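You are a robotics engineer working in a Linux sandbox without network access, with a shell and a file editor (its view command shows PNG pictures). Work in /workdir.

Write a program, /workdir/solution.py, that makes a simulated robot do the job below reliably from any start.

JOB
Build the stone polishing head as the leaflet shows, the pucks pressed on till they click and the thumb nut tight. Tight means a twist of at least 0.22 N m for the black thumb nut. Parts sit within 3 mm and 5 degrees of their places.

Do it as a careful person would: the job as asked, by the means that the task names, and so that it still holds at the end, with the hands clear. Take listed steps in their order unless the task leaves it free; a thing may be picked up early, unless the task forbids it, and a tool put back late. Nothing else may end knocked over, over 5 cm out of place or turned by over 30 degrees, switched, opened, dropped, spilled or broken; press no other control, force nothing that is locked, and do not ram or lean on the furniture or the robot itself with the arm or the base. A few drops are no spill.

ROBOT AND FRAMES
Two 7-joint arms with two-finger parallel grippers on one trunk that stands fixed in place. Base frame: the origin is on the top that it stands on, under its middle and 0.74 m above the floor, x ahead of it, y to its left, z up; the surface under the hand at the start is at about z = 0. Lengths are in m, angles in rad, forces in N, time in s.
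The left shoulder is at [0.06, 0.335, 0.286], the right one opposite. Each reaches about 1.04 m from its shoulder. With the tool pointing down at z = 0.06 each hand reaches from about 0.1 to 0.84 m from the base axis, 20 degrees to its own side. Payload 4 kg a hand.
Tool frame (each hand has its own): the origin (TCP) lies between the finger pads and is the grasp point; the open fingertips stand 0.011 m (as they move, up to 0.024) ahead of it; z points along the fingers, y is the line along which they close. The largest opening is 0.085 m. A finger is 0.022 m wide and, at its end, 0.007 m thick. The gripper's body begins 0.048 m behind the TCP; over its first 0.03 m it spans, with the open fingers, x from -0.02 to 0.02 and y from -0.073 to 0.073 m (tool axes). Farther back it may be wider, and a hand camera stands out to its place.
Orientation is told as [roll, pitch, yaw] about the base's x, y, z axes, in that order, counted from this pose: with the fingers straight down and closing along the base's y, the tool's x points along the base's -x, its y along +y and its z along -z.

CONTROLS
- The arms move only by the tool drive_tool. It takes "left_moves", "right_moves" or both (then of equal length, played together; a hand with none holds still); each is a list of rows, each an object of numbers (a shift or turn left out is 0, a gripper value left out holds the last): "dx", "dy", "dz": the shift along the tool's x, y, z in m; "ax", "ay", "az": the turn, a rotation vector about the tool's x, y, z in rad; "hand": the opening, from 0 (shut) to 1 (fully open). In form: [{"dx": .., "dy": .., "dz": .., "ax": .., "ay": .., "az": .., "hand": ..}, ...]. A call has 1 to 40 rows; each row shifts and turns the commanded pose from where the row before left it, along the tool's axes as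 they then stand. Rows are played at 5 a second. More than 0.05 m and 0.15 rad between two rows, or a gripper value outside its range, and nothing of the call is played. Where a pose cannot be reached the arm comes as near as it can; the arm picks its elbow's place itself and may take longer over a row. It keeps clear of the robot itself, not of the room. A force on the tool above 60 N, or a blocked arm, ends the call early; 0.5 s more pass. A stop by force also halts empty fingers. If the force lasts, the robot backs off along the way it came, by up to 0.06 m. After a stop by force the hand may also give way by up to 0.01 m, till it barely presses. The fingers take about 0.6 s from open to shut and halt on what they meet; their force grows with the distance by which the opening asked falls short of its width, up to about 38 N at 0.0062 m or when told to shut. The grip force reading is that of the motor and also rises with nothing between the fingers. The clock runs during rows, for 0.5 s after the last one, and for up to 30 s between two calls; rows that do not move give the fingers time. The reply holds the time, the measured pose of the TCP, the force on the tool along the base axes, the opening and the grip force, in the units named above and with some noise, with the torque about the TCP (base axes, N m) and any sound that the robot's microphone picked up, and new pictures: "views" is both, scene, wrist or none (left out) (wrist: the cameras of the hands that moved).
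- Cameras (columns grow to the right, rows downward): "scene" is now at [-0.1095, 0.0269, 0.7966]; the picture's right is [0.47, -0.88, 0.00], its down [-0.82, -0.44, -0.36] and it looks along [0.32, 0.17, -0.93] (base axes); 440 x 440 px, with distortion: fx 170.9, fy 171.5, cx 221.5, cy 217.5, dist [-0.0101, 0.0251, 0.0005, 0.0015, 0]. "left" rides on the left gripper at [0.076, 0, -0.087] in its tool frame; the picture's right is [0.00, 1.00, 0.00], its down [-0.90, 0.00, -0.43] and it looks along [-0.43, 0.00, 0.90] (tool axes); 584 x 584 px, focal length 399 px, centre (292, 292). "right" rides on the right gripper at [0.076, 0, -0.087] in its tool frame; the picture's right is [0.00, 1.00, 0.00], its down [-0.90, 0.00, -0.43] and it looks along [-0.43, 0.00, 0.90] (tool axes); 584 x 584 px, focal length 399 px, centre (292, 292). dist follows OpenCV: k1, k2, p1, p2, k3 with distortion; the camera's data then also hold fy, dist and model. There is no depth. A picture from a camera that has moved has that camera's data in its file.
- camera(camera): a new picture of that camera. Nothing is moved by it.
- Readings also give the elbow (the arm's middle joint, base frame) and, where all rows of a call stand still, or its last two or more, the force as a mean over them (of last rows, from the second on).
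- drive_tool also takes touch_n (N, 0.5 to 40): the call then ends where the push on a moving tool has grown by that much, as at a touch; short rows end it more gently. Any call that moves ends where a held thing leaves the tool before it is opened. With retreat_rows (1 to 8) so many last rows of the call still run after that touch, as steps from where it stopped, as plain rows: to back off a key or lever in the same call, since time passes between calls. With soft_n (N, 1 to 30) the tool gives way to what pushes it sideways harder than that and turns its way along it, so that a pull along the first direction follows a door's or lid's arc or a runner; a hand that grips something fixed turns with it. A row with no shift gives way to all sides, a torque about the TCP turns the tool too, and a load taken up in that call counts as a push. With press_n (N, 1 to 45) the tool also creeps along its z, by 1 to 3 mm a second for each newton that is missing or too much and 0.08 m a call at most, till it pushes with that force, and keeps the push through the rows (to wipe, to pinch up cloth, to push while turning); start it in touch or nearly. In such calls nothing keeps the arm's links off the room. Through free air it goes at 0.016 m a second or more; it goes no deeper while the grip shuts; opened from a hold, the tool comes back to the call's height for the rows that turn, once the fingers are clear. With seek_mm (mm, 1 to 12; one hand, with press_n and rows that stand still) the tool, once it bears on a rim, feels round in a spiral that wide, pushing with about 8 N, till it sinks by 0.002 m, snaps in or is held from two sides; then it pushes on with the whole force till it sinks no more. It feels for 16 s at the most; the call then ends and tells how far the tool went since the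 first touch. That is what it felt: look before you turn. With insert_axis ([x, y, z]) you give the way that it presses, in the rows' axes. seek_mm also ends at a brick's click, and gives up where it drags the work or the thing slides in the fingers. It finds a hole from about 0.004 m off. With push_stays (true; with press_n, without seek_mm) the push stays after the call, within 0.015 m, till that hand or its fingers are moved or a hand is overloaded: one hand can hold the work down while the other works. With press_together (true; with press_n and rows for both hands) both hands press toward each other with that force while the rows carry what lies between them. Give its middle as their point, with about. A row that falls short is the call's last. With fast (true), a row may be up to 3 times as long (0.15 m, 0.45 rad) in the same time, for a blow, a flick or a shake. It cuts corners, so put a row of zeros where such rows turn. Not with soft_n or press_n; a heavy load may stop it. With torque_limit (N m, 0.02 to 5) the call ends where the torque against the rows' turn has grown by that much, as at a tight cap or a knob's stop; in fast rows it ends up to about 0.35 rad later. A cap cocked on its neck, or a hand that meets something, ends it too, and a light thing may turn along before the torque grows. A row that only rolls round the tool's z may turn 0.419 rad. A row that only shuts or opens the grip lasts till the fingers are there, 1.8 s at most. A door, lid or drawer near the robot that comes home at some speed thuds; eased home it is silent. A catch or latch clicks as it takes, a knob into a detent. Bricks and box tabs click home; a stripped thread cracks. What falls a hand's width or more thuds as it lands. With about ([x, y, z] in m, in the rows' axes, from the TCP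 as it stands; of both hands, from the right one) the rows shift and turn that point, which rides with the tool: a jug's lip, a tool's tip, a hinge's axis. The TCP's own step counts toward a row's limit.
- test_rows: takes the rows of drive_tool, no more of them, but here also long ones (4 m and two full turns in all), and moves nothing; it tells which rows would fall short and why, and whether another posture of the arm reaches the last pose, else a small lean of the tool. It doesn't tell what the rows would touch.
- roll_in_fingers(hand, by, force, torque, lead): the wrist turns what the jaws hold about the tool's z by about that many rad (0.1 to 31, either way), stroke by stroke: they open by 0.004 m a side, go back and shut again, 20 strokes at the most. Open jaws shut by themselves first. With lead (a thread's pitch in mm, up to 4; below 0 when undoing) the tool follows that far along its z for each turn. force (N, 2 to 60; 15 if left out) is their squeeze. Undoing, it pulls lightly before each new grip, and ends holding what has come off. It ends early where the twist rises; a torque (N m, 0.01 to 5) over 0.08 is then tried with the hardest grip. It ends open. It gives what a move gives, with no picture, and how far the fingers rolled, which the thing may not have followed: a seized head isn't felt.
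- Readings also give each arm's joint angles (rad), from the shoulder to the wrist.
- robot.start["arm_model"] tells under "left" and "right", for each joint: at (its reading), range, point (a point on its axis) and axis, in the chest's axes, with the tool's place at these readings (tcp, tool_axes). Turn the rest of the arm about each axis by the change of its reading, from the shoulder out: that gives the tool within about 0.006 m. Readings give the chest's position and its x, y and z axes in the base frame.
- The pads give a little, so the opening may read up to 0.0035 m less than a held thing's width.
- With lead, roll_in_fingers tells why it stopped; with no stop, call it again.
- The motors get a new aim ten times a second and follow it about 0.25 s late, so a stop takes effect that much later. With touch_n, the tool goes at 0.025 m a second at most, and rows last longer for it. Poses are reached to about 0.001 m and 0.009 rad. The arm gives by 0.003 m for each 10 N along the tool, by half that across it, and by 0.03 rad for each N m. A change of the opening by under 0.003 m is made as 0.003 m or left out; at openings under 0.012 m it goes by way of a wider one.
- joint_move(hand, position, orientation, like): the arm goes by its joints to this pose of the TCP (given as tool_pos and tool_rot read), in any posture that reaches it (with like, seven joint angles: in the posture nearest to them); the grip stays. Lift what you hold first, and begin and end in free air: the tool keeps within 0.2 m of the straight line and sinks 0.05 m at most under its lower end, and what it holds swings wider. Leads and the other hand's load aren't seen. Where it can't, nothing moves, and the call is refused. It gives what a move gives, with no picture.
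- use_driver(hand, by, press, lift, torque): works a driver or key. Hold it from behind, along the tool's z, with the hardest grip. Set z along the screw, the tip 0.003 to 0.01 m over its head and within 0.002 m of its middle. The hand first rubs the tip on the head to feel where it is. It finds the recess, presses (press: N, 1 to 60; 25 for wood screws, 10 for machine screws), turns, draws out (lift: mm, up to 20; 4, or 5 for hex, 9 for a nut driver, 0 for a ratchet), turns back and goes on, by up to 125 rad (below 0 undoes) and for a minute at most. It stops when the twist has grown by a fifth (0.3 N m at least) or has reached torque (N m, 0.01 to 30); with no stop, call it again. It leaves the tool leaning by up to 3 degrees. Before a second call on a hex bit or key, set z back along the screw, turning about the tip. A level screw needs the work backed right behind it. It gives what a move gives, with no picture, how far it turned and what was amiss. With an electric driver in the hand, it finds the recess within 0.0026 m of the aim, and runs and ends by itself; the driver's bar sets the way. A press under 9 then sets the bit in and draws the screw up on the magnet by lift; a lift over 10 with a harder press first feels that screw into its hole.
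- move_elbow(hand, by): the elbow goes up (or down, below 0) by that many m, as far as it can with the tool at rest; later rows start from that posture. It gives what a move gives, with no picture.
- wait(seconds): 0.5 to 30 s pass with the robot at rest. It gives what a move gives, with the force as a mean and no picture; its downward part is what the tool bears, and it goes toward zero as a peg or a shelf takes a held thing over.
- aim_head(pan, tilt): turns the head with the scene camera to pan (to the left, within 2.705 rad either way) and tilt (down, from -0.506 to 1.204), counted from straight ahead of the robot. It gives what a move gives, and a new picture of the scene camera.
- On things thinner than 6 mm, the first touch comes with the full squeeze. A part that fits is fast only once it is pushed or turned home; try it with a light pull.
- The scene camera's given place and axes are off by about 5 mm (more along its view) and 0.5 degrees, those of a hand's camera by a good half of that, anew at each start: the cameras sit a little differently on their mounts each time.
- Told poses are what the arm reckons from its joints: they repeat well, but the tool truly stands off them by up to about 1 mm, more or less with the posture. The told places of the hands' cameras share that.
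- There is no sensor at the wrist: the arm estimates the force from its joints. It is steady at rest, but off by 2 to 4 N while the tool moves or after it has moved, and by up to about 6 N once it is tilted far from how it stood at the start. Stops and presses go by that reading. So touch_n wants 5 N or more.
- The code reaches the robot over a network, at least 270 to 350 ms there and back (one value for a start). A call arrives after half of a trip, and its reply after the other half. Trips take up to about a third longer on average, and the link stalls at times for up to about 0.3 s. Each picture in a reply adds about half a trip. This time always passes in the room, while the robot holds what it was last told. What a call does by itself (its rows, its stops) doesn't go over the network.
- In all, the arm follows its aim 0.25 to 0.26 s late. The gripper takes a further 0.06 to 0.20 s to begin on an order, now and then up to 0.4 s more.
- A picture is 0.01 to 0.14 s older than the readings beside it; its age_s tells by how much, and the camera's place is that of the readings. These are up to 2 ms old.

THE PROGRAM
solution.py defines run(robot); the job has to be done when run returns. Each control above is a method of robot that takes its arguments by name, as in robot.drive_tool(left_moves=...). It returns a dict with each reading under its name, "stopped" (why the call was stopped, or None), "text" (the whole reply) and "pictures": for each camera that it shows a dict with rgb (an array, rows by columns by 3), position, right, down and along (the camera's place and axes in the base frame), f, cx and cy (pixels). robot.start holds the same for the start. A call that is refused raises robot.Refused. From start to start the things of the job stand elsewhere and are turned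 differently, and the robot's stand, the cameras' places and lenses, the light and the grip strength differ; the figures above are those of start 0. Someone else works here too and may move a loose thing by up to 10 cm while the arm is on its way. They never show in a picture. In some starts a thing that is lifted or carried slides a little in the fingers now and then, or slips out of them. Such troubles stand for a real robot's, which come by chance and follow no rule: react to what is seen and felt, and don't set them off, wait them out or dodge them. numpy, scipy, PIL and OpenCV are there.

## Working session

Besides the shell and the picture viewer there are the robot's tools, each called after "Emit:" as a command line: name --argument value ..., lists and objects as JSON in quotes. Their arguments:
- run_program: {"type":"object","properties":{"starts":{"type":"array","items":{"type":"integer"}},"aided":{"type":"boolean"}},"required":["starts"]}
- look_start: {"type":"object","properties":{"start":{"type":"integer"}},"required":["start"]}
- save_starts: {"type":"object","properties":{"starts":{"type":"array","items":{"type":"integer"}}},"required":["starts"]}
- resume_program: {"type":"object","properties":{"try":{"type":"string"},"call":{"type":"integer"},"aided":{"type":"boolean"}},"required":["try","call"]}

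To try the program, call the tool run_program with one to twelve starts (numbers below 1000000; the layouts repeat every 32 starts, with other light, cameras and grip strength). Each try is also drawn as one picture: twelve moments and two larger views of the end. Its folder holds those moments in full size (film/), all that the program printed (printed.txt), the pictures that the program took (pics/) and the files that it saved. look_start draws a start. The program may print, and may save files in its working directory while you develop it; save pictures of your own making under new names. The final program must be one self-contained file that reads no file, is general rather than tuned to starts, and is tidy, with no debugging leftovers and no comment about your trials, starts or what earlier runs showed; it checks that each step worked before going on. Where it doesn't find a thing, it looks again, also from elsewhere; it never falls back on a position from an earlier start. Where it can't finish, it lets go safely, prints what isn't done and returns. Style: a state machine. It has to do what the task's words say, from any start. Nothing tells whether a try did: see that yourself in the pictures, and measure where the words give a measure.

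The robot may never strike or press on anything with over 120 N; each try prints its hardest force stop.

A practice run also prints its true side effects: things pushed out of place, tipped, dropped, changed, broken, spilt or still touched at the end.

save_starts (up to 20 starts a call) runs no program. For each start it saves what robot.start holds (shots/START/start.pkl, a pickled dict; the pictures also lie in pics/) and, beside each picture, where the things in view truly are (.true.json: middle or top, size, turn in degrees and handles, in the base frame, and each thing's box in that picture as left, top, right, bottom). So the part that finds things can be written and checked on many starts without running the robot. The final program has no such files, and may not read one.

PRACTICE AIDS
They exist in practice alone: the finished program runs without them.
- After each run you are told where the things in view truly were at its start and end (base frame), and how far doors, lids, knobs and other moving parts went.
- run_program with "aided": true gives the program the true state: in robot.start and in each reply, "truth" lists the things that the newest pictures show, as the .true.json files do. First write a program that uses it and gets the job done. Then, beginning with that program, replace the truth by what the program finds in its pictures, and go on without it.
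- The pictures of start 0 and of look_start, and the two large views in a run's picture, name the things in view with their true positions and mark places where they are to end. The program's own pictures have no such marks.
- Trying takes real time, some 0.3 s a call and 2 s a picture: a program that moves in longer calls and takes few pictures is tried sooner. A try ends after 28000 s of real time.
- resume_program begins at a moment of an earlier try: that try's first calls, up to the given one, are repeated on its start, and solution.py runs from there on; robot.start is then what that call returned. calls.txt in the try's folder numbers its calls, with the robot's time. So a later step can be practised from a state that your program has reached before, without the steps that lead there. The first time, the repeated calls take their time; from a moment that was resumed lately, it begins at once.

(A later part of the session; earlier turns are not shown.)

```bash
cd /workdir && sed -n 930,1440p solution.py
```

```text
    def picture(self):
        """A picture of the hand's camera, taken at rest, with the readings that belong to it."""
        return self.play([{}], views='wrist')['pictures'][self.name], dict(self.body.readings)

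    def view(self, picture, readings):
        """The view of a picture, without the pixels that the robot itself may cover."""
        view = View(picture, self.tone, self.mount)
        tool = view.told @ inverse(CAMERA)
        fingers = finger_pieces(readings[f'{self.name}_grip_width'])
        view.clear = view.without(tool, fingers, 4 if self.calibrated else 16)
        return self.body.mask(view, readings, self)

    def look(self):
        return self.view(*self.picture())


# --------------------------------------------------------------------- table

CELL = 0.0025
GROUND = np.stack(np.broadcast_arrays(np.arange(-0.7, 1.1, CELL)[:, None], np.arange(-1, 1.15, CELL), 0.0), axis=-1)
TRUNK = Shape().tube(0, 50, 0, 90).add(Shape().tube(0, 30, 0, 900), level(-0.015))
ARM_FOOT = Shape().tube(0, 56, 0, 400)


def cells(points):
    """The index into the maps of the cells under these points."""
    index = np.rint((points[..., :2] - GROUND[0, 0, :2]) / CELL).astype(np.int32)
    return index[..., 0].clip(0, GROUND.shape[0] - 1), index[..., 1].clip(0, GROUND.shape[1] - 1)


def window(centre, radius):
    low, high = cells(centre[:2] - radius), cells(centre[:2] + radius)
    return slice(low[0], high[0] + 1), slice(low[1], high[1] + 1)


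def grown(layer, count):
    return cv2.dilate(layer, cv2.getStructuringElement(cv2.MORPH_ELLIPSE, (2 * count + 1,) * 2))


class Relief:
    """How high things stand on the table, and where the table ends."""

    def __init__(self, heights, unexplained, outline):
        self.heights = heights
        self.walls = outline[outline[:, 0] > -0.6]  # The robot's back is to the open room.
        self.solid = grown(heights, 1)
        self.near = [grown(np.maximum(heights, 0.022 * unexplained, dtype=np.float32), 1),
                     grown(heights, 3), grown(heights, 6)]

    def risk(self, points):
        """For each set of points: infinite if one is inside a thing, else the more the nearer they come."""
        index, height = cells(points), points[..., 2]
        risk = sum(weight * (height < layer[index]).any(axis=-1) for weight, layer in zip((0.4, 0.7, 0.2), self.near))
        return np.where((height < self.solid[index]).any(axis=-1), np.inf, risk)

    def overhang(self, points):
        """For each set of points, the risk of reaching past the table's edge, where a wall may stand."""
        beyond = (points[..., :2] @ self.walls[:, :2].T + self.walls[:, 2]).max(axis=(-2, -1), initial=-1)
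        return np.minimum(60 * excess(beyond, -0.025), 6 + beyond)


# worth: how well it was seen.  Below SURE it may be something else that looks alike.
Thing = namedtuple('Thing', 'kind place worth')
SURE = 0.33
LEVEL_SHARE = 0.46  # Seen from near by, fewer edge points fit only if a part leans.


def sighting(view, kind, score, found):
    return Thing(kind, found.place, score * found.share ** 2 / length(found.place[:3, 3] - view.eye))


def overlap(thing, other):
    return length(thing.place[:2, 3] - other.place[:2, 3]) < 0.8 * (thing.kind.radius + other.kind.radius)


class Table:
    """What the cameras have shown of the table and of the things on it."""

    def __init__(self, arms):
        self.arms = arms
        self.seen, self.wood, self.top = np.zeros((3, *GROUND.shape[:2]), bool)
        self.hints = {kind.name: np.zeros_like(self.seen) for kind in (DISC, *PARTS)}  # where its colour has shown
        self.doubt = np.ones(GROUND.shape[:2], np.float32)
        self.outline = np.array([[0.0, 0.0, -1.0]])
        self.leaflets = []
        self.things = []
        self.disc = None
        self.head = disc_shape()  # with the parts that are on it
        self.mounted = {}  # the steps that are done, each with its part's place on the disc
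        self.surveyed = False

    def inside(self, points, margin=0.0):
        return (points[..., :2] @ self.outline[:, :2].T + self.outline[:, 2]).max(axis=-1) < -margin

    def map_colours(self, view):
        pixels, distances = view.project(GROUND), length(GROUND - view.eye)
        seen = view.read(view.clear, pixels) & (distances < 2.3 * view.eye[2])
        wood, top = (view.read(ndimage.binary_erosion(view.colours[colour], iterations=2), pixels) & seen
                     for colour in ('bare', 'table'))
        self.seen |= seen
        self.wood |= wood
        self.top |= top
        for kind in (DISC, *PARTS):
            self.hints[kind.name] |= view.read(view.colours[kind.patch[0]], pixels) & seen
        self.doubt *= np.where(seen & (distances < 0.65), np.where(wood, 0.03, 0.4), np.where(wood, 0.5, 1))

    def map_furniture(self):
        """Finds the table's outline and the leaflets that stand on it."""
        labels, _ = ndimage.label(ndimage.binary_opening(self.top, iterations=4))
        large = np.flatnonzero(np.bincount(labels.ravel())[1:] * CELL ** 2 > 0.03) + 1
        if not len(large):
            raise Setback('the table is not in view')
        top = np.isin(labels, large)
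        rim = GROUND[top & ~ndimage.binary_erosion(top)][:, :2]
        self.outline = ConvexHull(cv2.boxPoints(cv2.minAreaRect(rim.astype(np.float32)))).equations
        rim = rim[self.inside(rim, 0.03)][::5]
        self.leaflets = []
        for _ in range(2):
            if not len(rim):
                break
            score, best = self._leaflet_match(np.c_[rim, 0 * rim[:, 0]], np.arange(180) * TURN / 180)
            for size in (0.004, 0.0015):
                ticks = np.arange(-5, 6) * size
                score, best = self._leaflet_match(best + lattice(ticks, ticks, (0,)), 2.5 * ticks)
            if score > 1.05:
                self.leaflets.append(level(*best[:2], 0, best[2]))
                rim = rim[length(rim - apply(self.leaflets[-1], np.array([0.1, 0, 0]))[:2]) > 0.4]

    def _leaflet_match(self, starts, turns):
        """The best of the places (x, y, yaw) for a straight foot with wood before and beside it."""
        along = np.linspace(-0.204, 0.204, 18)
        front, back = lattice((-0.005, -0.012), along), lattice((0.004, 0.04, 0.08), along)
        beside = np.array([(x, side * (0.215 + x)) for x in (0.005, 0.015, 0.03) for side in (-1, 1)])
        vacant, best = self.wood | ~self.inside(GROUND), (-np.inf, None)
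        for turn in turns:
            places = starts + [0, 0, turn]
            axes = level(yaw=places[0, 2])[:2, :2]
            before, under, sides = (cells(places[:, None, :2] + points @ axes.T) for points in (front, back, beside))
            scores = (self.wood[before].sum(axis=1) / np.maximum(self.seen[before].sum(axis=1), 20)
                      + 0.5 * self.wood[sides].mean(axis=1) - 3 * vacant[under].mean(axis=1)
                      - excess(0.5, self.seen[under].mean(axis=1)))
            if scores.max() > best[0]:
                best = (scores.max(), places[scores.argmax()])
        return best

    def note(self, *views):
        """Brings the places of the disc and of the loose parts up to date with these views."""
        if self.disc is None:
            discs = [thing for view in views for thing in self._things_in(view, DISC)]
            if discs:
                disc = max(discs, key=lambda thing: thing.worth)
                self.disc, self.things = disc.place, self.others(disc)
        for view in views:
            for thing in list(self.things):
                pixels = view.project(apply(thing.place, thing.kind.shape.marks[0][1]))
                if view.read(view.clear & view.colours['wood'], pixels).mean() > 0.7 and thing.kind is not SPLASH:
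                    self.lose(thing)
            for thing in [thing for kind in PARTS for thing in self._things_in(view, kind)]:
                if all(thing.worth > 0.8 * other.worth for other in self.things if overlap(thing, other)):
                    self.add(thing)

    def _is_free(self, point, radius):
        on_disc = self.disc is not None and length(point[:2] - self.disc[:2, 3]) < DISC.radius + radius
        on_leaflet = any(leaflet_top(apply(inverse(place), point)[:2]) for place in self.leaflets)
        return self.inside(point) and not on_disc and not on_leaflet

    def _things_in(self, view, kind):
        shape, turn = self.shape_of(kind), 0.1 * bool(kind.period)
        for score, place in spot(view, kind):
            if self._is_free(place[:3, 3], kind.radius):
                if kind in (DISC, NUT):
                    place = best_turn(view, shape, place, kind.period)
                found = fit(view, shape, place, (0.004, 0.004, 0, 0, 0, turn), (0.005, 0.005, 0, 0, 0, turn))
                near = kind.radius < 0.05 and length(view.eye - place[:3, 3]) < 0.33
                if found.share > (LEVEL_SHARE if near else 0.3):
                    yield sighting(view, kind, score, found)

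    def known(self):
        mounted = [Thing(step.kind, self.disc @ step.site, 1.0) for step in self.mounted]
        return [Thing(DISC, self.disc, 1.0)] + mounted + self.all_of(*PARTS)

    def stray_colour(self, view, kind):
        """The point where a view shows a kind's colour on table that was once bare and on no known thing, or None."""
        shown = view.read(view.contrast(kind.patch[0], self.known()), view.project(GROUND)).clip(0)
        patch = cv2.blur(shown * self.wood, (6, 6))
        return GROUND.reshape(-1, 3)[patch.argmax()] if patch.max() > 0.5 else None

    def astray(self, views, kind, centre):
        """A part of this kind that the views show leaning or lying on something near a point, or None."""
        if len(views) < 2 or self.disc is None:
            return None
        floor = ndimage.minimum_filter(self.heights(), 3) + self.unexplained()  # What lay there all along is not ours.
        share, place = find_astray(views, kind, centre, self.known(), lambda points: floor[cells(points)])
        return Thing(kind, place, 1.0) if share > 0.2 else None

    def mount(self, mounted):
        self.mounted, self.head = mounted, disc_shape()
        for step, place in mounted.items():
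            self.head.add(step.kind.shape, place)

    def is_empty(self, view, step):
        """Whether a view shows that the part of a finished step has left its place."""
        colour, points = step.kind.shape.marks[0]
        points = apply(step.site, points)
        points = apply(self.disc, points[~self.head.hides(points, apply(inverse(self.disc), view.eye))])
        count = view.read(view.clear, view.project(points)).sum()
        return count >= 8 and view.shows(colour, points).sum() < 0.1 * count

    def shape_of(self, kind):
        return self.head if kind is DISC else kind.shape

    def others(self, thing):
        return [other for other in self.things if thing is None or not overlap(thing, other)]

    def add(self, thing):
        self.things = self.others(thing) + [thing]

    def remove(self, thing):
        self.things = self.others(thing)

    def lose(self, thing):
        if thing.kind is DISC:
            self.disc = None
        else:
            self.remove(thing)
        self.suspect(thing.place[:3, 3])

    def suspect(self, point):
        """Makes the surroundings of a point the next to be searched."""
        distances = length(GROUND[..., :2] - point[:2])
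        self.doubt += 20 * np.exp(-(distances / 0.11) ** 2) + np.exp(-(distances / 0.3) ** 2)

    def all_of(self, *kinds):
        return [thing for thing in self.things if thing.kind in kinds and thing.worth > SURE]

    def heights(self, without=None):
        standing = [(TRUNK.top, level(), 0.08)] + [(ARM_FOOT.top, level(*arm.shoulder[:2]), 0.08) for arm in self.arms]
        standing += [(leaflet_top, place, 0.3) for place in self.leaflets]
        standing += [(thing.kind.shape.top, thing.place, 0.12) for thing in self.others(without)]
        if self.disc is not None:
            standing.append((self.head.top, self.disc, 0.12))
        heights = np.zeros(GROUND.shape[:2], np.float32)
        for top, place, radius in standing:
            part = window(place[:3, 3], radius)
            heights[part] = np.maximum(heights[part], top(apply(inverse(place), GROUND[part])[..., :2]))
        return heights

    def unexplained(self):
        """The cells that were never seen bare and that no known thing accounts for."""
        return grown(1 - grown((self.wood | (self.heights() > 0)).astype(np.uint8), 4), 4) > 0

    def relief(self, without=None):
        return Relief(self.heights(without), self.unexplained(), self.outline)


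# ------------------------------------------------------------------ planning

TILTS = [0.0] + [side * tilt for tilt in (0.1, 0.2, 0.29, 0.37, 0.44, 0.51, 0.58, 0.66) for side in (-1, 1)]
ALL_ROUND = np.arange(36) * TURN / 36
HOVER = 0.05  # of the hand over a grasp, for a last look
CARRY = 0.068  # of a carried part's foot over the table; the splash ring may droop and goes higher
PICK_PLAY, RELEASE_PLAY = 0.012, 0.007  # how much wider than a part the fingers open


def holds(kind):
    """The poses that the hand can take on a part, in the part's frame."""
    flips = (np.pi, 0.0) if kind in (BRUSH, SPLASH) else (0.0,)
    poses = np.array([(0, 0, 0, flip + TURN / 4 * (kind is SPLASH), tilt) for flip in flips for tilt in TILTS])
    heading, tilt = poses[:, 3:].T
    # A tilted pad reaches low with one corner only, so that corner goes to the part's middle.
    poses[:, :2] = [SPLASH_WALL * (kind is SPLASH), 0] - (0.02 * tilt).clip(-0.006, 0.006)[:, None] * direction(heading)
    poses[:, 2] = kind.tips + FINGER_HALF_WIDTH * abs(np.sin(tilt))
    poses[:, :3] -= tip_reach(kind.width) * tool_axes(poses)[..., 2]
    return poses


def stances(thing):
    """A part that has gone astray, once for each way in which it can be gripped and stood on the table."""
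    kind = thing.kind
    if thing.place[2, 2] < -0.6:  # Upside down: it is stood on its end first, and righted from there.
        on_end = offset([0.024, 0, 0.017 if kind is BRUSH else 0.011, 0, -TURN / 4, 0])
        frames = [(level(yaw=yaw) @ on_end, kind.width) for yaw in (ALL_ROUND[::3] if kind is PUCK else (0,))]
    elif kind is BRUSH:
        frames = [(level(), kind.width), (level(yaw=TURN / 4), 0.048)]
    else:
        return [thing]
    return [Thing(kind._replace(shape=Shape().add(kind.shape, inverse(frame)), width=width, period=TURN / 2),
                  thing.place @ frame, thing.worth) for frame, width in frames]


def turned_poses(place, local, turns):
    """Poses given in a part's frame, for each turn of the part at that place (poses x turns x 5)."""
    return place_pose(np.array([place @ level(yaw=turn) for turn in turns]) @ pose_place(local)[:, None])


def alike(poses, pose, shift, turn):
    return ((length(poses[..., :2] - pose[:2]) < shift) & (abs(wrap(poses[..., 3] - pose[3])) < turn)
            & (abs(poses[..., 4] - pose[4]) < turn / 2))


# hold: the hand's pose in the part's frame.  play: how much wider than the part the fingers open
# to take it.  pick and put: the hand's poses at both ends.  step: the step that is done, or None
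# if the part is only set down where a better hold on it can be had.
Plan = namedtuple('Plan', 'cost arm thing hold play pick put step')


class Planner:
    """Chooses the hand, its poses and its routes."""

    def __init__(self, table):
        self.table = table
        self.failed = []

    def grasps(self, arm, kind, place, local, turns, play, relief):
        """The poses for these holds and turns, and what each costs."""
        poses = turned_poses(place, local, turns)
        points = hand_points(kind.width + play)
        costs = arm.costs(poses, points, relief) + 2 * poses[..., 4] ** 2
        costs[costs < np.inf] += 0.3 * arm.costs(raised(poses[costs < np.inf], CARRY), points, relief)
        costs += 3 * excess(poses[..., 4], 0) ** 2  # The camera gets a flat view on that side.
        for failed_arm, pose in self.failed:
            costs += 1.5 * (failed_arm is arm) * alike(poses, pose, 0.03, 0.4)
        return poses, costs

    def picks(self, arm, thing, local, play, relief):
        """The plans, as yet without an end, that begin with one of these holds on a thing."""
        turns = np.arange(0, TURN - 0.01, thing.kind.period) if thing.kind.period else ALL_ROUND
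        poses, costs = self.grasps(arm, thing.kind, thing.place, local, turns, play, relief)
        askew = abs(tool_axes(poses)[..., 1] @ thing.place[:3, 2])
        costs += np.where(askew < 0.62, 4 * askew + 15 * excess(askew, 0.17), np.inf)
        return [(k, Plan(costs[k, turn], arm, thing, local[k], play, poses[k, turn], None, None))
                for k, turn in np.argwhere(costs < np.inf)]

    def puts(self, arm, step, local, relief):
        turns = (0.0,) if step.kind is BRUSH else ALL_ROUND
        poses, costs = self.grasps(arm, step.kind, self.table.disc @ step.site, local, turns, RELEASE_PLAY, relief)
        if step.kind is NUT:  # It needs room for a sixth of a turn.
            costs = np.max([np.roll(costs, k, axis=1) for k in range(7)], axis=0)
        return poses, costs + 6 * poses[..., 4] ** 2 + (2.5 if step.kind is NUT else 0.7) * abs(poses[..., 4])

    def plan(self, things, steps, current):
        """The cheapest way to get one of these things nearer to one of these steps, or None."""
        kind, arms = steps[0].kind, self.table.arms
        local, relief = holds(kind), self.table.relief()
        puts = [(arm, step, *self.puts(arm, step, local, relief)) for arm in arms for step in steps]
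        finisher, _, _, last_costs = min(puts, key=lambda put: put[3].min())
        plans = []
        for thing, arm in itertools.product(things, arms):
            for k, plan in self.picks(arm, thing, local, PICK_PLAY, self.table.relief(thing)):
                cost = plan.cost + 0.4 * (arm is not current)
                plans.append(plan._replace(cost=cost + last_costs.min() + 1.6))
                plans += [plan._replace(cost=cost + costs[k].min(), put=poses[k, costs[k].argmin()], step=step)
                          for putter, step, poses, costs in puts if putter is arm]
        return self.cheapest(plans, finisher, local[last_costs.min(axis=1).argmin()])

    def rescue(self, thing, current):
        """The cheapest way to take a part that leans or lies on something to a bare spot, or None."""
        relief, plans = self.table.relief(), []
        headroom = np.vstack(list(thing.kind.shape.corners()))[:, 2].max() - thing.kind.tips
        for stance, arm, play, share in itertools.product(stances(thing), self.table.arms,
                                                          (PICK_PLAY, RELEASE_PLAY, 0.004), (0.1, 0.35, 0.6)):
            extra = 0.4 * (arm is not current) + share + 150 * (PICK_PLAY - play)
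            picks = self.picks(arm, stance, raised(holds(stance.kind), share * headroom), play, relief)
            plans += [plan._replace(cost=plan.cost + extra) for _, plan in picks]
        return self.cheapest(plans, current, holds(thing.kind)[0])

    def cheapest(self, plans, next_arm, next_hold):
        """The cheapest of these plans for which there is a way to the part, and a way on with it."""
        barred = []
        for plan in sorted((plan for plan in plans if plan.cost < np.inf), key=lambda plan: plan.cost):
            if any(plan.arm is other.arm and (unreached or plan.step is other.step)
                   and alike(plan.pick, other.pick, 0.03, 0.7) for other, unreached in barred):
                continue
            reached = self.reaches(plan.arm, raised(plan.pick, HOVER))
            if reached and plan.step is None:
                plan = plan._replace(put=self.set_down(plan, next_arm, next_hold))
            if reached and plan.put is not None and self.carriage(plan, plan.pick, inverse(pose_place(plan.hold))):
                return plan
            barred.append((plan, not reached))
        return None

    def set_down(self, plan, next_arm, next_hold):
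        """A pose at a bare spot where the plan's hand can leave its part and the next hold be taken."""
        kind, relief = plan.thing.kind, self.table.relief(plan.thing)
        bare = (relief.heights == 0) & ~self.table.unexplained() & self.table.inside(GROUND, 0.02)
        room = cv2.distanceTransform(bare.astype(np.uint8), cv2.DIST_L2, 5)[::10, ::10] * CELL
        spots = GROUND[::10, ::10]
        need = length(kind.shape.points[:, :2]).max() + 0.015
        guess = 40 * excess(need + 0.02, room) + 0.5 * length(spots[..., :2] - plan.pick[:2])
        for arm in (plan.arm, next_arm):
            guess += 10 * excess(abs(length((spots - arm.shoulder)[..., :2]) - 0.47), 0.14)
        options = []
        for point, rough in sorted(zip(spots[room > need], guess[room > need]), key=lambda pair: pair[1])[:60:3]:
            place = level(*point)
            (puts,), (costs,) = self.grasps(plan.arm, kind, place, plan.hold[None], ALL_ROUND, PICK_PLAY, relief)
            (picks,), (after,) = self.grasps(next_arm, kind, place, next_hold[None], ALL_ROUND, PICK_PLAY, relief)
            totals = rough + costs + (after if kind is BRUSH else after.min())
            k = totals.argmin()
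            options.append((totals[k], puts[k], picks[k if kind is BRUSH else after.argmin()]))
        for total, put, pick in sorted(options, key=lambda option: option[0]):
            if total < np.inf and self.reaches(next_arm, raised(pick, HOVER)):
                return put
        return None

    def route(self, arm, start, goal, floor, points, centre=(0.0, 0.0)):
        """Legs of poses that lead to the goal with the TCP no lower than the floor on the way, or None.

        The way curves round the shoulder, and the points (tool frame) have to stay clear on it.
        The hand turns about a centre that is given in the level frame of its heading.
        """
        def lever(poses):
            return centre[0] * direction(poses[:, 3]) + centre[1] * direction(poses[:, 3] + TURN / 4)

        relief, ends = self.table.relief(), np.array([start, goal])
        wrists = bearing(arm.posture(ends)[1])
        ends[:, 3] = wrists + wrap(ends[:, 3] - wrists)
        spokes = ends[:, :2] + lever(ends) - arm.shoulder[:2]
        radii, azimuths = length(spokes), wrists + wrap(bearing(spokes) - wrists)
        best = (np.inf, None)
        for height, bulge in lattice((floor, floor + 0.06, 0.24, 0.34), (0, -0.07, 0.07, -0.15, 0.15, -0.25, 0.25)):
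            detour = 3 * abs(height - floor) + 2 * abs(bulge)
            if detour >= best[0]:
                continue
            first, last = np.maximum(ends, [-np.inf, -np.inf, height, -np.inf, -np.inf])
            span = length([np.ptp(radii), np.ptp(azimuths) * radii.max(), last[2] - first[2], np.pi * bulge])
            count = int(max(span / 0.038, length(last[3:] - first[3:]) / 0.125)) + 1
            shares = np.linspace(0, 1, 3 * count + 1)
            poses = np.linspace(first, last, len(shares))
            radius = np.interp(shares, (0, 1), radii) + bulge * np.sin(np.pi * shares)
            azimuth = np.interp(shares, (0, 1), azimuths)
            poses[:, :2] = arm.shoulder[:2] + radius[:, None] * direction(azimuth) - lever(poses)
            costs = arm.costs(raised(poses, -0.006), points, relief)
            costs[:3] = np.minimum(costs[:3], 5)
            cost = detour + costs.max() + costs.mean()
            if cost < best[0]:
                best = (cost, poses[::3])
        if best[1] is None:
            return None
        legs = np.array_split(best[1][1:], len(best[1]) // 14 + 1)
        if best[1][0, 2] > ends[0, 2] + 0.002:
            legs.insert(0, best[1][:1])
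        if best[1][-1, 2] > ends[1, 2] + 0.002:
            legs.append(ends[1:])
        return legs

    def errand(self, arm, start, goal, opening):
        """The route of an empty hand."""
        return self.route(arm, start, goal, CARRY + 0.025, hand_points(opening))

    def reaches(self, arm, pose):
        return self.errand(arm, self.ready_pose(arm), pose, 0.07) is not None

    def carriage(self, plan, start, held):
        """The route of a hand that holds the plan's part, to over where it is to be put."""
        kind, hold = plan.thing.kind, plan.hold
        goal = np.r_[plan.put[:2], CARRY + 0.016 * (kind is SPLASH) + hold[2], plan.put[3:]]
        points = np.vstack([hand_points(kind.width), apply(held, kind.shape.points[::2])])
        return self.route(plan.arm, start, goal, goal[2], points, apply(level(yaw=-hold[3]), -hold[:3]))

    def sweep(self, arm, plan):
        """How far the hand can turn with the nut either way from its pose at the stud."""
        turns = np.arange(-25, 26) * TURN / 36
        site = level(*(self.table.disc @ plan.step.site)[:3, 3], plan.put[3] - plan.hold[3])
        poses = turned_poses(site, plan.hold[None], turns)[0]
        costs = arm.costs(poses, hand_points(NUT.width + RELEASE_PLAY), self.table.relief())
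        good = costs < costs[19:26].max() + 0.35
        low = 25 - np.argmin(np.r_[good[24::-1], False])
        high = min(25 + np.argmin(np.r_[good[26:], False]), low + 25)
        return turns[[low, high]]

    def ready_pose(self, arm, twist=0.0):
        """High over the table, before the arm's own shoulder."""
        return arm.around(-0.4 * arm.side, 0.33, 0.71, twist)

    def rest_pose(self, arm):
        """High up and as far out to the arm's own side as the table reaches."""
        azimuths = arm.side * np.linspace(0.9, -0.5, 8)
        poses = np.array([arm.around(azimuth, 0.27, 0.74, tilt=-1.1) for azimuth in azimuths])
        outside = ~self.table.inside(poses, 0.13)
        return poses[outside.argmin() if not outside.all() else -1]

    def studies(self, arm, thing):
        """Poses, high enough to clear all parts, from which the camera sees a thing from up to four sides."""
        relief, point, chosen = self.table.relief(), thing.place[:3, 3], []
        azimuth = bearing(point - arm.shoulder)
        for twist, far in ((-2.0, 1.0), (-0.7, 1.25), (0.7, 0.9), (2.0, 1.1)):
            poses = lattice((0,), (0,), (0,), azimuth - twist + np.linspace(-0.5, 0.5, 5), TILTS[:11])
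            sight = apply(CAMERA, np.array([0, -0.08, 1]) * max(0.12 + thing.kind.radius, 0.2) * far)
            poses[:, :3] = point - tool_axes(poses) @ sight
            costs = arm.costs(raised(poses, -0.01), hand_points(FULL_OPENING), relief) + 3 * poses[:, 4] ** 2
            if costs.min() < 3 and self.reaches(arm, poses[costs.argmin()]):
                chosen.append(poses[costs.argmin()])
        return chosen

    def in_sight(self, pose, points):
        """How well the hand's camera would see these points of the table from a pose."""
        camera = pose_place(pose) @ CAMERA
        local = apply(inverse(camera), points)
        right, down = np.moveaxis(local[..., :2] / np.maximum(local[..., 2:], 0.01), -1, 0)
        shown = (abs(right) < 0.62) & (down > -0.62) & (down < 0.25) & (length(local) < 0.65)
        rays = points[..., :2] - camera[:2, 3]
        for foot in [np.zeros(2)] + [arm.shoulder[:2] for arm in self.table.arms]:
            nearest = (rays @ (foot - camera[:2, 3]) / (length(rays) ** 2 + 1e-9)).clip(0, 1)
            shown &= length(camera[:2, 3] + nearest[..., None] * rays - foot) > 0.07
        return shown / length(local) ** 2

    def viewpoint(self, kind, current, tried):
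        """The arm and pose from which the camera is the most likely to find a thing of this kind."""
        table, best = self.table, (0.0, None, None)
        relief, reach = table.relief(), np.min([length((GROUND - arm.shoulder)[..., :2]) for arm in table.arms], axis=0)
        doubt = table.doubt * (1 + 30 * table.hints[kind.name]) * (relief.heights == 0) * table.inside(GROUND)
```

```bash
cd /workdir && sed -n 1440,1968p solution.py
```

```text
        doubt = table.doubt * (1 + 30 * table.hints[kind.name]) * (relief.heights == 0) * table.inside(GROUND)
        doubt = cv2.blur(doubt * (reach < 0.85), (8, 8))[::8, ::8]
        keep = doubt > 0.005 * doubt.max()
        for arm in table.arms:
            poses = np.array([arm.around(azimuth, radius, 0.62, twist) for azimuth, radius, twist in
                              lattice(np.linspace(-2.4, 2.4, 17), (0.28, 0.42, 0.58), np.linspace(-2.2, 2.2, 6))])
            for pose, cost in zip(poses, arm.costs(poses, hand_points(FULL_OPENING), relief)):
                if cost < 1.5 and not any(alike(pose, other, 0.08, 0.6) for other in tried):
                    gain = doubt[keep] @ self.in_sight(pose, GROUND[::8, ::8][keep]) * (1.0 if arm is current else 0.6)
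                    if gain > best[0] and self.reaches(arm, pose):
                        best = (gain, arm, pose)
        return best[1:]


# ------------------------------------------------------------- state machine

MOST_SETBACKS = 16  # while one part is on its way; searches and set-downs count too
TIGHT = 0.33  # N m: the twist that the nut has to bear, with a margin for the reading


class Job:
    """Each state is a method that does one stage of the work and returns the next state."""

    def __init__(self, robot):
        self.body = Body(robot)
        self.table = Table(self.body.arms)
        self.planner = Planner(self.table)
        self.arm = None  # the arm at work; the other one is parked
        self.plan = None
        self.held = None  # the place of the held part in the tool frame
        self.held_share = 0.0  # how well its edges fitted at the grasp; 0 if it was not measured
        self.seat = 0.0  # the height at which it should come to bear
        self.left_at = None  # the tool's place, and the part's in it, when the fingers last opened
        self.lost_at = None  # the point near which a part has gone missing
        self.studied = []  # the points round which it has been looked for
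        self.tamps = 0
        self.viewpoints = []
        self.setbacks = 0

    # Helpers.

    @property
    def todo(self):
        return [step for step in STEPS if step not in self.table.mounted]

    @property
    def kind(self):
        return self.plan.thing.kind

    @property
    def part(self):
        return self.arm.place @ self.held

    def out_of_patience(self):
        self.setbacks += 1
        return self.setbacks > MOST_SETBACKS

    def use(self, arm):
        if arm is not self.arm:
            self.park()
            self.arm = arm
            arm.jump(self.planner.ready_pose(arm))

    def park(self):
        if self.arm is not None:
            self.go(self.planner.ready_pose(self.arm))
            self.arm.jump(self.planner.rest_pose(self.arm))
            self.arm = None

    def go(self, pose):
        """Takes the empty hand to a pose, by way of the ready pose if there is no other way."""
        arm, ready = self.arm, self.planner.ready_pose(self.arm)
        legs = self.planner.errand(arm, arm.pose, pose, arm.opening)
        if legs is None:
            arm.follow(self.planner.errand(arm, arm.pose, ready, arm.opening))
            legs = self.planner.errand(arm, ready, pose, arm.opening)
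        arm.follow(legs)

    def look(self):
        """Takes a picture and brings the map of the table up to date with it."""
        view = self.arm.look()
        self.table.map_colours(view)
        self.table.note(view)
        return view

    def follow_clue(self, kind, views):
        """Looks in these views for the colour of a lost part at a new spot to which it may have rolled."""
        for view in views if self.table.disc is not None else ():
            point = self.table.stray_colour(view, kind)
            if point is not None:
                distances = length(np.array(self.studied) - point[:2])
                if distances[0] < 0.4 and distances.min() > 0.06:
                    self.lost_at = point

    def has_grip(self):
        """Whether the fingers press on something of the part's width, now or once they have settled."""
        def presses():
            return self.arm.reading('finger_force') > 1 and abs(self.arm.opening - self.kind.width) < 0.0035

        if not presses():
            self.arm.pause()
        return presses()

    def check_grip(self):
        if not self.has_grip():
            raise Setback(f'the {self.kind.name} is not between the fingers')

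    def take_hold(self):
        if self.kind.squeeze:
            self.arm.grip(self.kind.squeeze + 0.005)
        self.arm.grip(self.kind.squeeze)
        self.check_grip()

    def pick_up(self):
        """From over a part, goes down to it and takes hold of it."""
        arm, pick = self.arm, self.plan.pick
        arm.move(pose_place(raised(pick, HOVER - 0.01)))
        if arm.lower(arm.place[2, 3] - pick[2] - 0.003):
            raise Setback(f'the fingers met something on the way to the {self.kind.name}')
        arm.move(pose_place(pick))
        self.take_hold()
        self.held = inverse(arm.place) @ pose_place(pick) @ inverse(pose_place(self.plan.hold))
        self.held_share = 0.0

    def let_go(self):
        self.left_at, self.held = (self.arm.place, self.held), None
        self.arm.grip(self.kind.width + RELEASE_PLAY)
        self.arm.rise(HOVER)

    def find_in_hand(self, view, span, sigma):
        """Measures how the part lies in the fingers; x is the hand's heading and z is up.  Gives the fit."""
        tool = self.arm.place
        frame = level(*tool[:3, 3], self.arm.pose[3])
        local = inverse(frame) @ self.part
        squash = np.diag([1, self.arm.opening / RING.width if self.kind is RING else 1, 1, 1])
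        found = fit(view, Shape().add(self.kind.shape, squash @ local), frame, span, sigma)
        return Fit(inverse(tool) @ found.place @ local, found.share)

    def track_in_hand(self, view):
        """Follows a part that slides in the fingers, which it mostly does under its own weight."""
        self.check_grip()
        found = self.find_in_hand(view, (0, 0, 0.007, 0, 0, 0), (0.0001, 0.0003, 0.005, 0.002, 0.006, 0.002))
        if found.share < 0.7 * self.held_share and self.kind is not BRUSH:  # Too little of a brush is in view.
            loose = self.find_in_hand(view, (0.008, 0, 0.008, 0, 0.2, 0), (0.005, 0.001, 0.005, 0.01, 0.2, 0.01))
            found = loose if loose.share > found.share + 0.2 else found
        if found.share > 0.7 * self.held_share:
            self.held = found.place

    def find_disc(self, view, part):
        """Gives the disc's place as this view has it, round the part at the given place."""
        clear = view.without(part, self.kind.shape.corners(), 4)
        for span in ((0.003, 0.003, 0.0015, 0, 0, 0), (0.008, 0.008, 0, 0, 0, 0.08)):
            found = fit(view, self.table.head, self.table.disc, span, (0.003, 0.003, 0.001, 0.002, 0.002, 0.02), clear)
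            if found.share > 0.38:
                self.table.disc = level(*found.place[:2, 3], 0, yaw_of(found.place))
                return found.place
        self.table.lose(Thing(DISC, self.table.disc, 0))
        self.arm.calibrated = False
        raise Setback('the drive disc is not where it was')

    def review(self, view):
        """Takes up again a finished step whose part this view shows to have left its place."""
        view.clear = view.without(self.part, self.kind.shape.corners(), 4)
        for step in self.table.mounted:
            if self.table.is_empty(view, step):
                self.table.mount({other: place for other, place in self.table.mounted.items() if other is not step})
                self.lost_at = (self.table.disc @ step.site)[:3, 3]
                self.table.suspect(self.lost_at)
                raise Setback(f'a {step.kind.name} has left its place')

    def inspect(self):
        """The part's place on the disc if a new picture shows it sitting right, else None."""
        view, kind = self.arm.look(), self.kind
        disc = self.find_disc(view, self.table.disc @ self.plan.step.site)
        site = disc @ self.plan.step.site
        if kind is NUT:
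            site = best_turn(view, NUT.shape, site, NUT.period)
        found = fit(view, kind.shape, site @ level(z=0.003), (0.0007, 0.0007, 0.005, 0, 0, 0),
                    (0.0006, 0.0006, 0.005, 0.01, 0.01, 0.01 * bool(kind.period)))
        rise = (apply(inverse(site) @ found.place, kind.shape.points) - kind.shape.points)[:, 2].max()
        return inverse(disc) @ site if found.share > 0.45 and rise < (0.002 if kind is BRUSH else 0.0027) else None

    def bring(self, goal, height):
        """Shifts and turns the hand till the part is level and that high over a place."""
        yaw = yaw_of(goal if self.kind is BRUSH else self.part)
        self.arm.move(level(*goal[:2, 3], height, yaw) @ inverse(self.held), pace=0.012, touch_n=10)

    def stroke(self, centre, angle):
        """Turns the nut by up to that angle under a light push, and opens the fingers.

        Gives the angle by which the hand has turned and the twist that the nut bore at the end.
        """
        arm, heading = self.arm, self.arm.pose[3]
        arm.move(level(z=-0.0025) @ arm.place)
        end = level(*centre, angle / TURN * THREAD_PITCH, angle) @ level(*-centre) @ arm.place
        if arm.swing(centre, angle, end, torque_limit=0.4)['stopped']:
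            arm.swing(centre, -0.08)
        else:
            arm.move(level(z=0.0025) @ arm.place)
        twist = arm.reading('torque')[2]
        arm.grip(NUT.width + RELEASE_PLAY)
        return (arm.pose[3] - heading - 0.3) % -TURN + 0.3, twist - arm.reading('torque')[2]

    # States.

    def survey(self):
        """Looks all round with both hands and with the head, and maps the table and what lies on it."""
        arms = sorted(self.body.arms, key=lambda arm: arm.side * arm.place[1, 3])
        for arm in arms:
            arm.rise(max(0.36 - arm.place[2, 3], 0))
        for arm in arms:
            arm.jump(self.planner.ready_pose(arm, -2.35))
        views = []
        for arm in arms:
            pictures = [arm.picture()]
            for twist in (-0.78, 0.78, 2.35):
                arm.move(pose_place(self.planner.ready_pose(arm, twist)))
                pictures.append(arm.picture())
            arm.tone = wood_tone([picture for picture, _ in pictures])
            views += [arm.view(*picture) for picture in pictures]
        for view in views + self.body.look_round():
            self.table.map_colours(view)
        self.table.map_furniture()
        self.table.note(*views)
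        for arm in arms:
            arm.jump(self.planner.rest_pose(arm))
        self.table.surveyed = True
        return self.choose

    def choose(self):
        """Plans how to get the next part of the leaflet to its place."""
        if not self.todo:
            return self.finish
        if self.lost_at is not None:
            return self.retrieve
        if self.table.disc is None:
            return self.search
        kind = self.todo[0].kind
        steps = [step for step in self.todo if step.kind is kind]
        self.plan = self.planner.plan(self.table.all_of(kind), steps, self.arm)
        if self.plan is None:
            return self.search
        self.use(self.plan.arm)
        return self.approach if self.arm.calibrated else self.calibrate

    def search(self):
        """Looks from a new side at where a missing thing is most likely to be."""
        kind = DISC if self.table.disc is None else self.todo[0].kind
        arm, pose = self.planner.viewpoint(kind, self.arm, self.viewpoints)
        if self.out_of_patience() or arm is None:
            return self.give_up
        self.viewpoints.append(pose)
        self.table.doubt[self.planner.in_sight(pose, GROUND) > 0] *= 0.5  # Also where the view turns out to be barred.
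        self.use(arm)
        self.go(pose)
        view = self.look()
        if self.studied and kind is not DISC:
            self.follow_clue(kind, [view])
        return self.choose

    def retrieve(self):
        """Looks from several sides for a part that has gone missing; it may lean or lie on something."""
        kind, point, self.lost_at, views = self.todo[0].kind, self.lost_at, None, []
        poses = self.planner.studies(self.arm, Thing(DISC, level(*point[:2], 0.04), 0))
        self.studied.append(point[:2])
        while len(self.table.all_of(kind)) < sum(step.kind is kind for step in self.todo):
            if not poses:
                thing = self.table.astray(views, kind, point)
                self.plan = thing and self.planner.rescue(thing, self.arm)
                if self.plan is not None:
                    return self.salvage
                self.follow_clue(kind, views)
                break
            self.go(poses.pop(0))
            views.append(self.look())
        return self.choose

    def salvage(self):
        """Takes a part from where it leans or lies on something, to set it down level."""
        self.lost_at = self.plan.thing.place[:3, 3]
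        self.use(self.plan.arm)
        self.arm.grip(self.kind.width + self.plan.play)
        self.go(raised(self.plan.pick, HOVER))
        self.pick_up()
        self.lost_at = None
        return self.carry

    def calibrate(self):
        """Finds how the camera sits on this hand from views of one thing, best the disc, from several sides."""
        thing, poses = self.plan.thing, []
        parts = sorted(self.table.all_of(*PARTS), key=lambda part: -part.worth)
        for other in [Thing(DISC, self.table.disc, 0), *parts]:
            if len(poses) < 3 and len(studies := self.planner.studies(self.arm, other)) > len(poses):
                thing, poses = other, studies
        shape, turn = self.table.shape_of(thing.kind), 0.1 * bool(thing.kind.period)
        views, places = [], []
        for pose in poses:
            self.go(pose)
            view = self.arm.look()
            found = fit_at_any_depth(view, thing.kind, shape, thing.place)
            if found.share > 0.45:
                views.append(view)
                places.append(found.place)
        if len(views) >= 2:
            mount, place, share = fit_mount(views, shape, places, thing.place, turn)
            if share > 0.45:
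                self.arm.mount, self.arm.calibrated = mount, True
                place = level(*place[:2, 3], 0, yaw_of(place))
                if thing.kind is DISC:
                    self.table.disc = place
                else:
                    self.table.add(thing._replace(place=place))
                return self.choose
        self.table.lose(thing)
        raise Setback(f'the {thing.kind.name} is not where it was')

    def approach(self):
        """Takes the hand over the part, and makes sure of the part's place from there."""
        thing, kind = self.plan.thing, self.kind
        self.arm.grip(kind.width + self.plan.play)
        self.go(raised(self.plan.pick, HOVER))
        view = self.look()
        if kind is BRUSH and any(overlap(thing, other) and abs(wrap(yaw_of(other.place) - yaw_of(thing.place))) > 0.3
                                 for other in self.table.all_of(kind)):
            raise Setback(f'the {kind.name} lies otherwise than it seemed')
        turn = 0.15 * bool(kind.period)
        score, place = match(view, kind.shape, thing.place, 0.012, 0.001, np.unique([-turn, 0, turn]), least=0.2)
        place = fit(view, kind.shape, place, (0.008, 0.008, 0, 0, 0, 0), (0.005, 0.005, 0, 0, 0, turn)).place
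        if kind is NUT:
            place = best_turn(view, kind.shape, place, kind.period)
        found = fit(view, kind.shape, place, (0.002, 0.002, 0.0015, 0, 0, turn), (0.003, 0.003, 0.001, 0, 0, turn))
        found.place[2, 3] = 0
        if score < 0.6 or found.share < LEVEL_SHARE:
            self.table.lose(thing)
            self.table.note(view)
            self.lost_at = thing.place[:3, 3]
            raise Setback(f'the {kind.name} is not where it was')
        pick = place_pose(found.place @ inverse(thing.place) @ pose_place(self.plan.pick))
        thing = sighting(view, kind, score, found)
        self.table.add(thing)
        if self.arm.costs(pick, hand_points(kind.width + self.plan.play), self.table.relief(thing)) == np.inf:
            raise Setback(f'there is no room for this hold on the {kind.name}')
        self.plan = self.plan._replace(thing=thing, pick=pick)
        return self.grasp

    def grasp(self):
        """Takes the part, and measures how it lies in the fingers while it still stands on the table."""
        self.pick_up()
        self.held, self.held_share = self.find_in_hand(self.arm.look(), (0.002, 0.002, 0, 0, 0, 0),
                                                       (0.001, 0.002, 0, 0, 0, 0.02 * bool(self.kind.period)))
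        self.table.remove(self.plan.thing)
        return self.carry

    def carry(self):
        self.arm.rise(0.02)
        self.arm.follow(self.planner.carriage(self.plan, self.arm.pose, self.held))
        self.check_grip()
        return self.set_down if self.plan.step is None else self.align

    def set_down(self):
        """Leaves the part on a bare spot, from where it can be taken to its place."""
        self.arm.lower(self.part[2, 3] + 0.003, pace=0.005)
        self.check_grip()
        if self.held_share and self.part[2, 3] > 0.008:
            self.held_share = 0.0  # If the same happens elsewhere, it is the part that has slid in the fingers.
            self.table.wood[window(self.part[:3, 3], 0.06)] = False
            raise Setback(f'something lies under the {self.kind.name}')
        if self.kind in PARTS and self.part[2, 3] < 0.012:
            self.table.add(Thing(self.kind, level(*self.part[:2, 3], 0, yaw_of(self.part)), self.plan.thing.worth))
        else:
            self.lost_at = self.part[:3, 3]
        self.let_go()
        return self.give_up if self.out_of_patience() else self.choose

    def align(self):
        """Brings the part just over its place, judging both from the same pictures."""
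        step = self.plan.step
        for _ in range(6):
            view = self.arm.look()
            self.track_in_hand(view)
            goal = self.find_disc(view, self.part) @ step.site
            if self.kind not in (NUT, SPLASH):  # By then the washer hides too much.
                self.review(view)
            height = goal[2, 3] - step.site[2, 3] + step.entry + 0.003
            miss, low = length(goal[:2, 3] - self.part[:2, 3]), abs(self.part[2, 3] - height) < 0.002
            if low and miss < 0.0005:
                break
            if miss > 0.002:
                self.bring(goal, max(self.part[2, 3], height))
            self.bring(goal, height)
            if low and miss < 0.001:
                break
        self.seat = goal[2, 3] - step.site[2, 3] + step.stop
        return self.insert

    def insert(self):
        """Lowers the part into its place, feeling for the way in if it is caught."""
        self.body.clicked, self.tamps = False, 0
        self.arm.lower(self.part[2, 3] - self.seat + 0.005, pace=0.002)
        if self.part[2, 3] > self.seat + 0.0015:
            self.arm.seek(12)
        self.check_grip()
        if self.part[2, 3] > self.seat + 0.0024:
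            raise Setback(f'the {self.kind.name} did not go in')
        return {PUCK.name: self.click, NUT.name: self.screw}.get(self.kind.name, self.release)

    def click(self):
        """Presses the puck home in the grip; where that slides, the fingertips have to do it from above."""
        self.arm.press(30)
        self.let_go()
        return self.check if self.body.clicked else self.tamp

    def tamp(self):
        """Pushes the part home from above with the fingertips."""
        self.tamps += 1
        self.arm.grip(0.022)
        self.arm.lower(HOVER)
        self.arm.press(26 + 10 * self.tamps if self.kind is PUCK else 10)
        self.arm.move(level(z=HOVER) @ self.left_at[0], pace=0.015)
        return self.check

    def screw(self):
        """Turns the nut down stroke by stroke, till it has twice borne the twist that makes it tight."""
        arm, start, centre = self.arm, self.arm.place, self.part[:2, 3]
        travel = max(self.part[2, 3] - self.plan.step.site[2, 3] - 0.001, 0)
        low, high = self.planner.sweep(arm, self.plan) + wrap(self.plan.put[3] - arm.pose[3])
        angle, turned, firm = 0.0, 0.0, 0
        for _ in range(80):
            stroke, twist = self.stroke(centre, low - angle)
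            angle, turned = angle + stroke, turned - stroke
            firm = firm + 1 if twist > TIGHT else 0
            if firm == 2:
                return self.release
            back = (high - angle + 0.02) // NUT.period * NUT.period if angle < low + 0.6 else 0.0
            angle += back
            sunk = min(turned / TURN * THREAD_PITCH, travel)
            arm.swing(centre, back, level(*centre, -sunk, angle) @ level(*-centre) @ start)
            self.take_hold()
            if turned > 11 * TURN:
                break
        raise Setback('the thumb nut does not get tight')

    def release(self):
        self.let_go()
        return self.check

    def check(self):
        """Makes sure that the part sits in its place, and that a puck has clicked."""
        step, kind = self.plan.step, self.kind
        self.arm.grip(kind.width + 0.035)
        place = None if kind is SPLASH else self.inspect()
        if place is None and kind in (SPLASH, BRUSH):  # Their height shows best from the side.
            site = self.table.disc @ step.site
            poses = self.planner.studies(self.arm, Thing(kind, site, 0))
            if poses:
                self.go(max(poses, key=lambda pose: abs(np.sin(pose[3] - yaw_of(site)))))
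            place = self.inspect()
        if place is None or kind is PUCK and not self.body.clicked:
            return self.tamp if kind in (RING, PUCK) and self.tamps < 2 else self.retake
        self.table.mount({**self.table.mounted, step: place})
        self.setbacks, self.viewpoints, self.studied = 0, [], []
        return self.choose

    def retake(self):
        """Takes hold again of a part that does not sit right: the nut to turn it on, others to take them off."""
        if self.out_of_patience():
            return self.give_up
        place, held = self.left_at
        self.go(raised(place_pose(place), HOVER))
        self.arm.grip(self.kind.width + RELEASE_PLAY)
        self.arm.lower(self.arm.place[2, 3] - place[2, 3])
        self.held = held
        self.take_hold()
        if self.kind is NUT:
            return self.screw
        raise Setback(f'the {self.kind.name} does not sit right')

    def recover(self):
        """Gets the hand clear after a setback; a part that it still holds goes back to the table."""
        if self.out_of_patience():
            return self.give_up
        if self.arm is None:
            return self.choose if self.table.surveyed else self.survey
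        plan, dropped = self.plan, self.held is not None
        if dropped and self.has_grip():
            return self.put_back
        if dropped:
            self.lost_at, self.held = self.part[:3, 3], None
            self.table.suspect(self.lost_at)
        elif plan is not None:
            self.planner.failed.append((self.arm, plan.pick))
        self.arm.grip(self.arm.opening + 0.006)
        self.arm.rise(max(CARRY + 0.06 - self.arm.place[2, 3], 0))
        return self.choose

    def put_back(self):
        """Picks a bare spot for a part that cannot go on as planned, best the one that it came from."""
        plan = self.plan
        if length(self.arm.place[:2, 3] - plan.pick[:2]) < 0.01:
            self.planner.failed.append((self.arm, plan.pick))
            return self.set_down
        self.planner.failed.append((self.arm, plan.put))
        spot = None if plan.step else self.planner.set_down(plan, self.arm, plan.hold)
        self.plan = plan._replace(put=plan.pick if spot is None else spot, step=None)
        return self.carry

    def give_up(self):
        """Puts down what the hand holds, gets clear and tells what is left."""
        print('Not done:', ', '.join(step.kind.name for step in self.todo) or 'taking the hand clear')
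        with contextlib.suppress(Setback):
            if self.held is not None:
                self.arm.lower(max(self.part[2, 3], 0) + 0.003)
                self.let_go()
            self.park()

    def finish(self):
        self.park()
        print('The polishing head is built.')


def run(robot):
    job = Job(robot)
    state = job.survey
    while state is not None:
        try:
            state = state()
        except (Setback, ValueError) as setback:  # The numerics raise the latter on a useless picture.
            print(f'{state.__name__}: {setback}')
            state = job.recover
```

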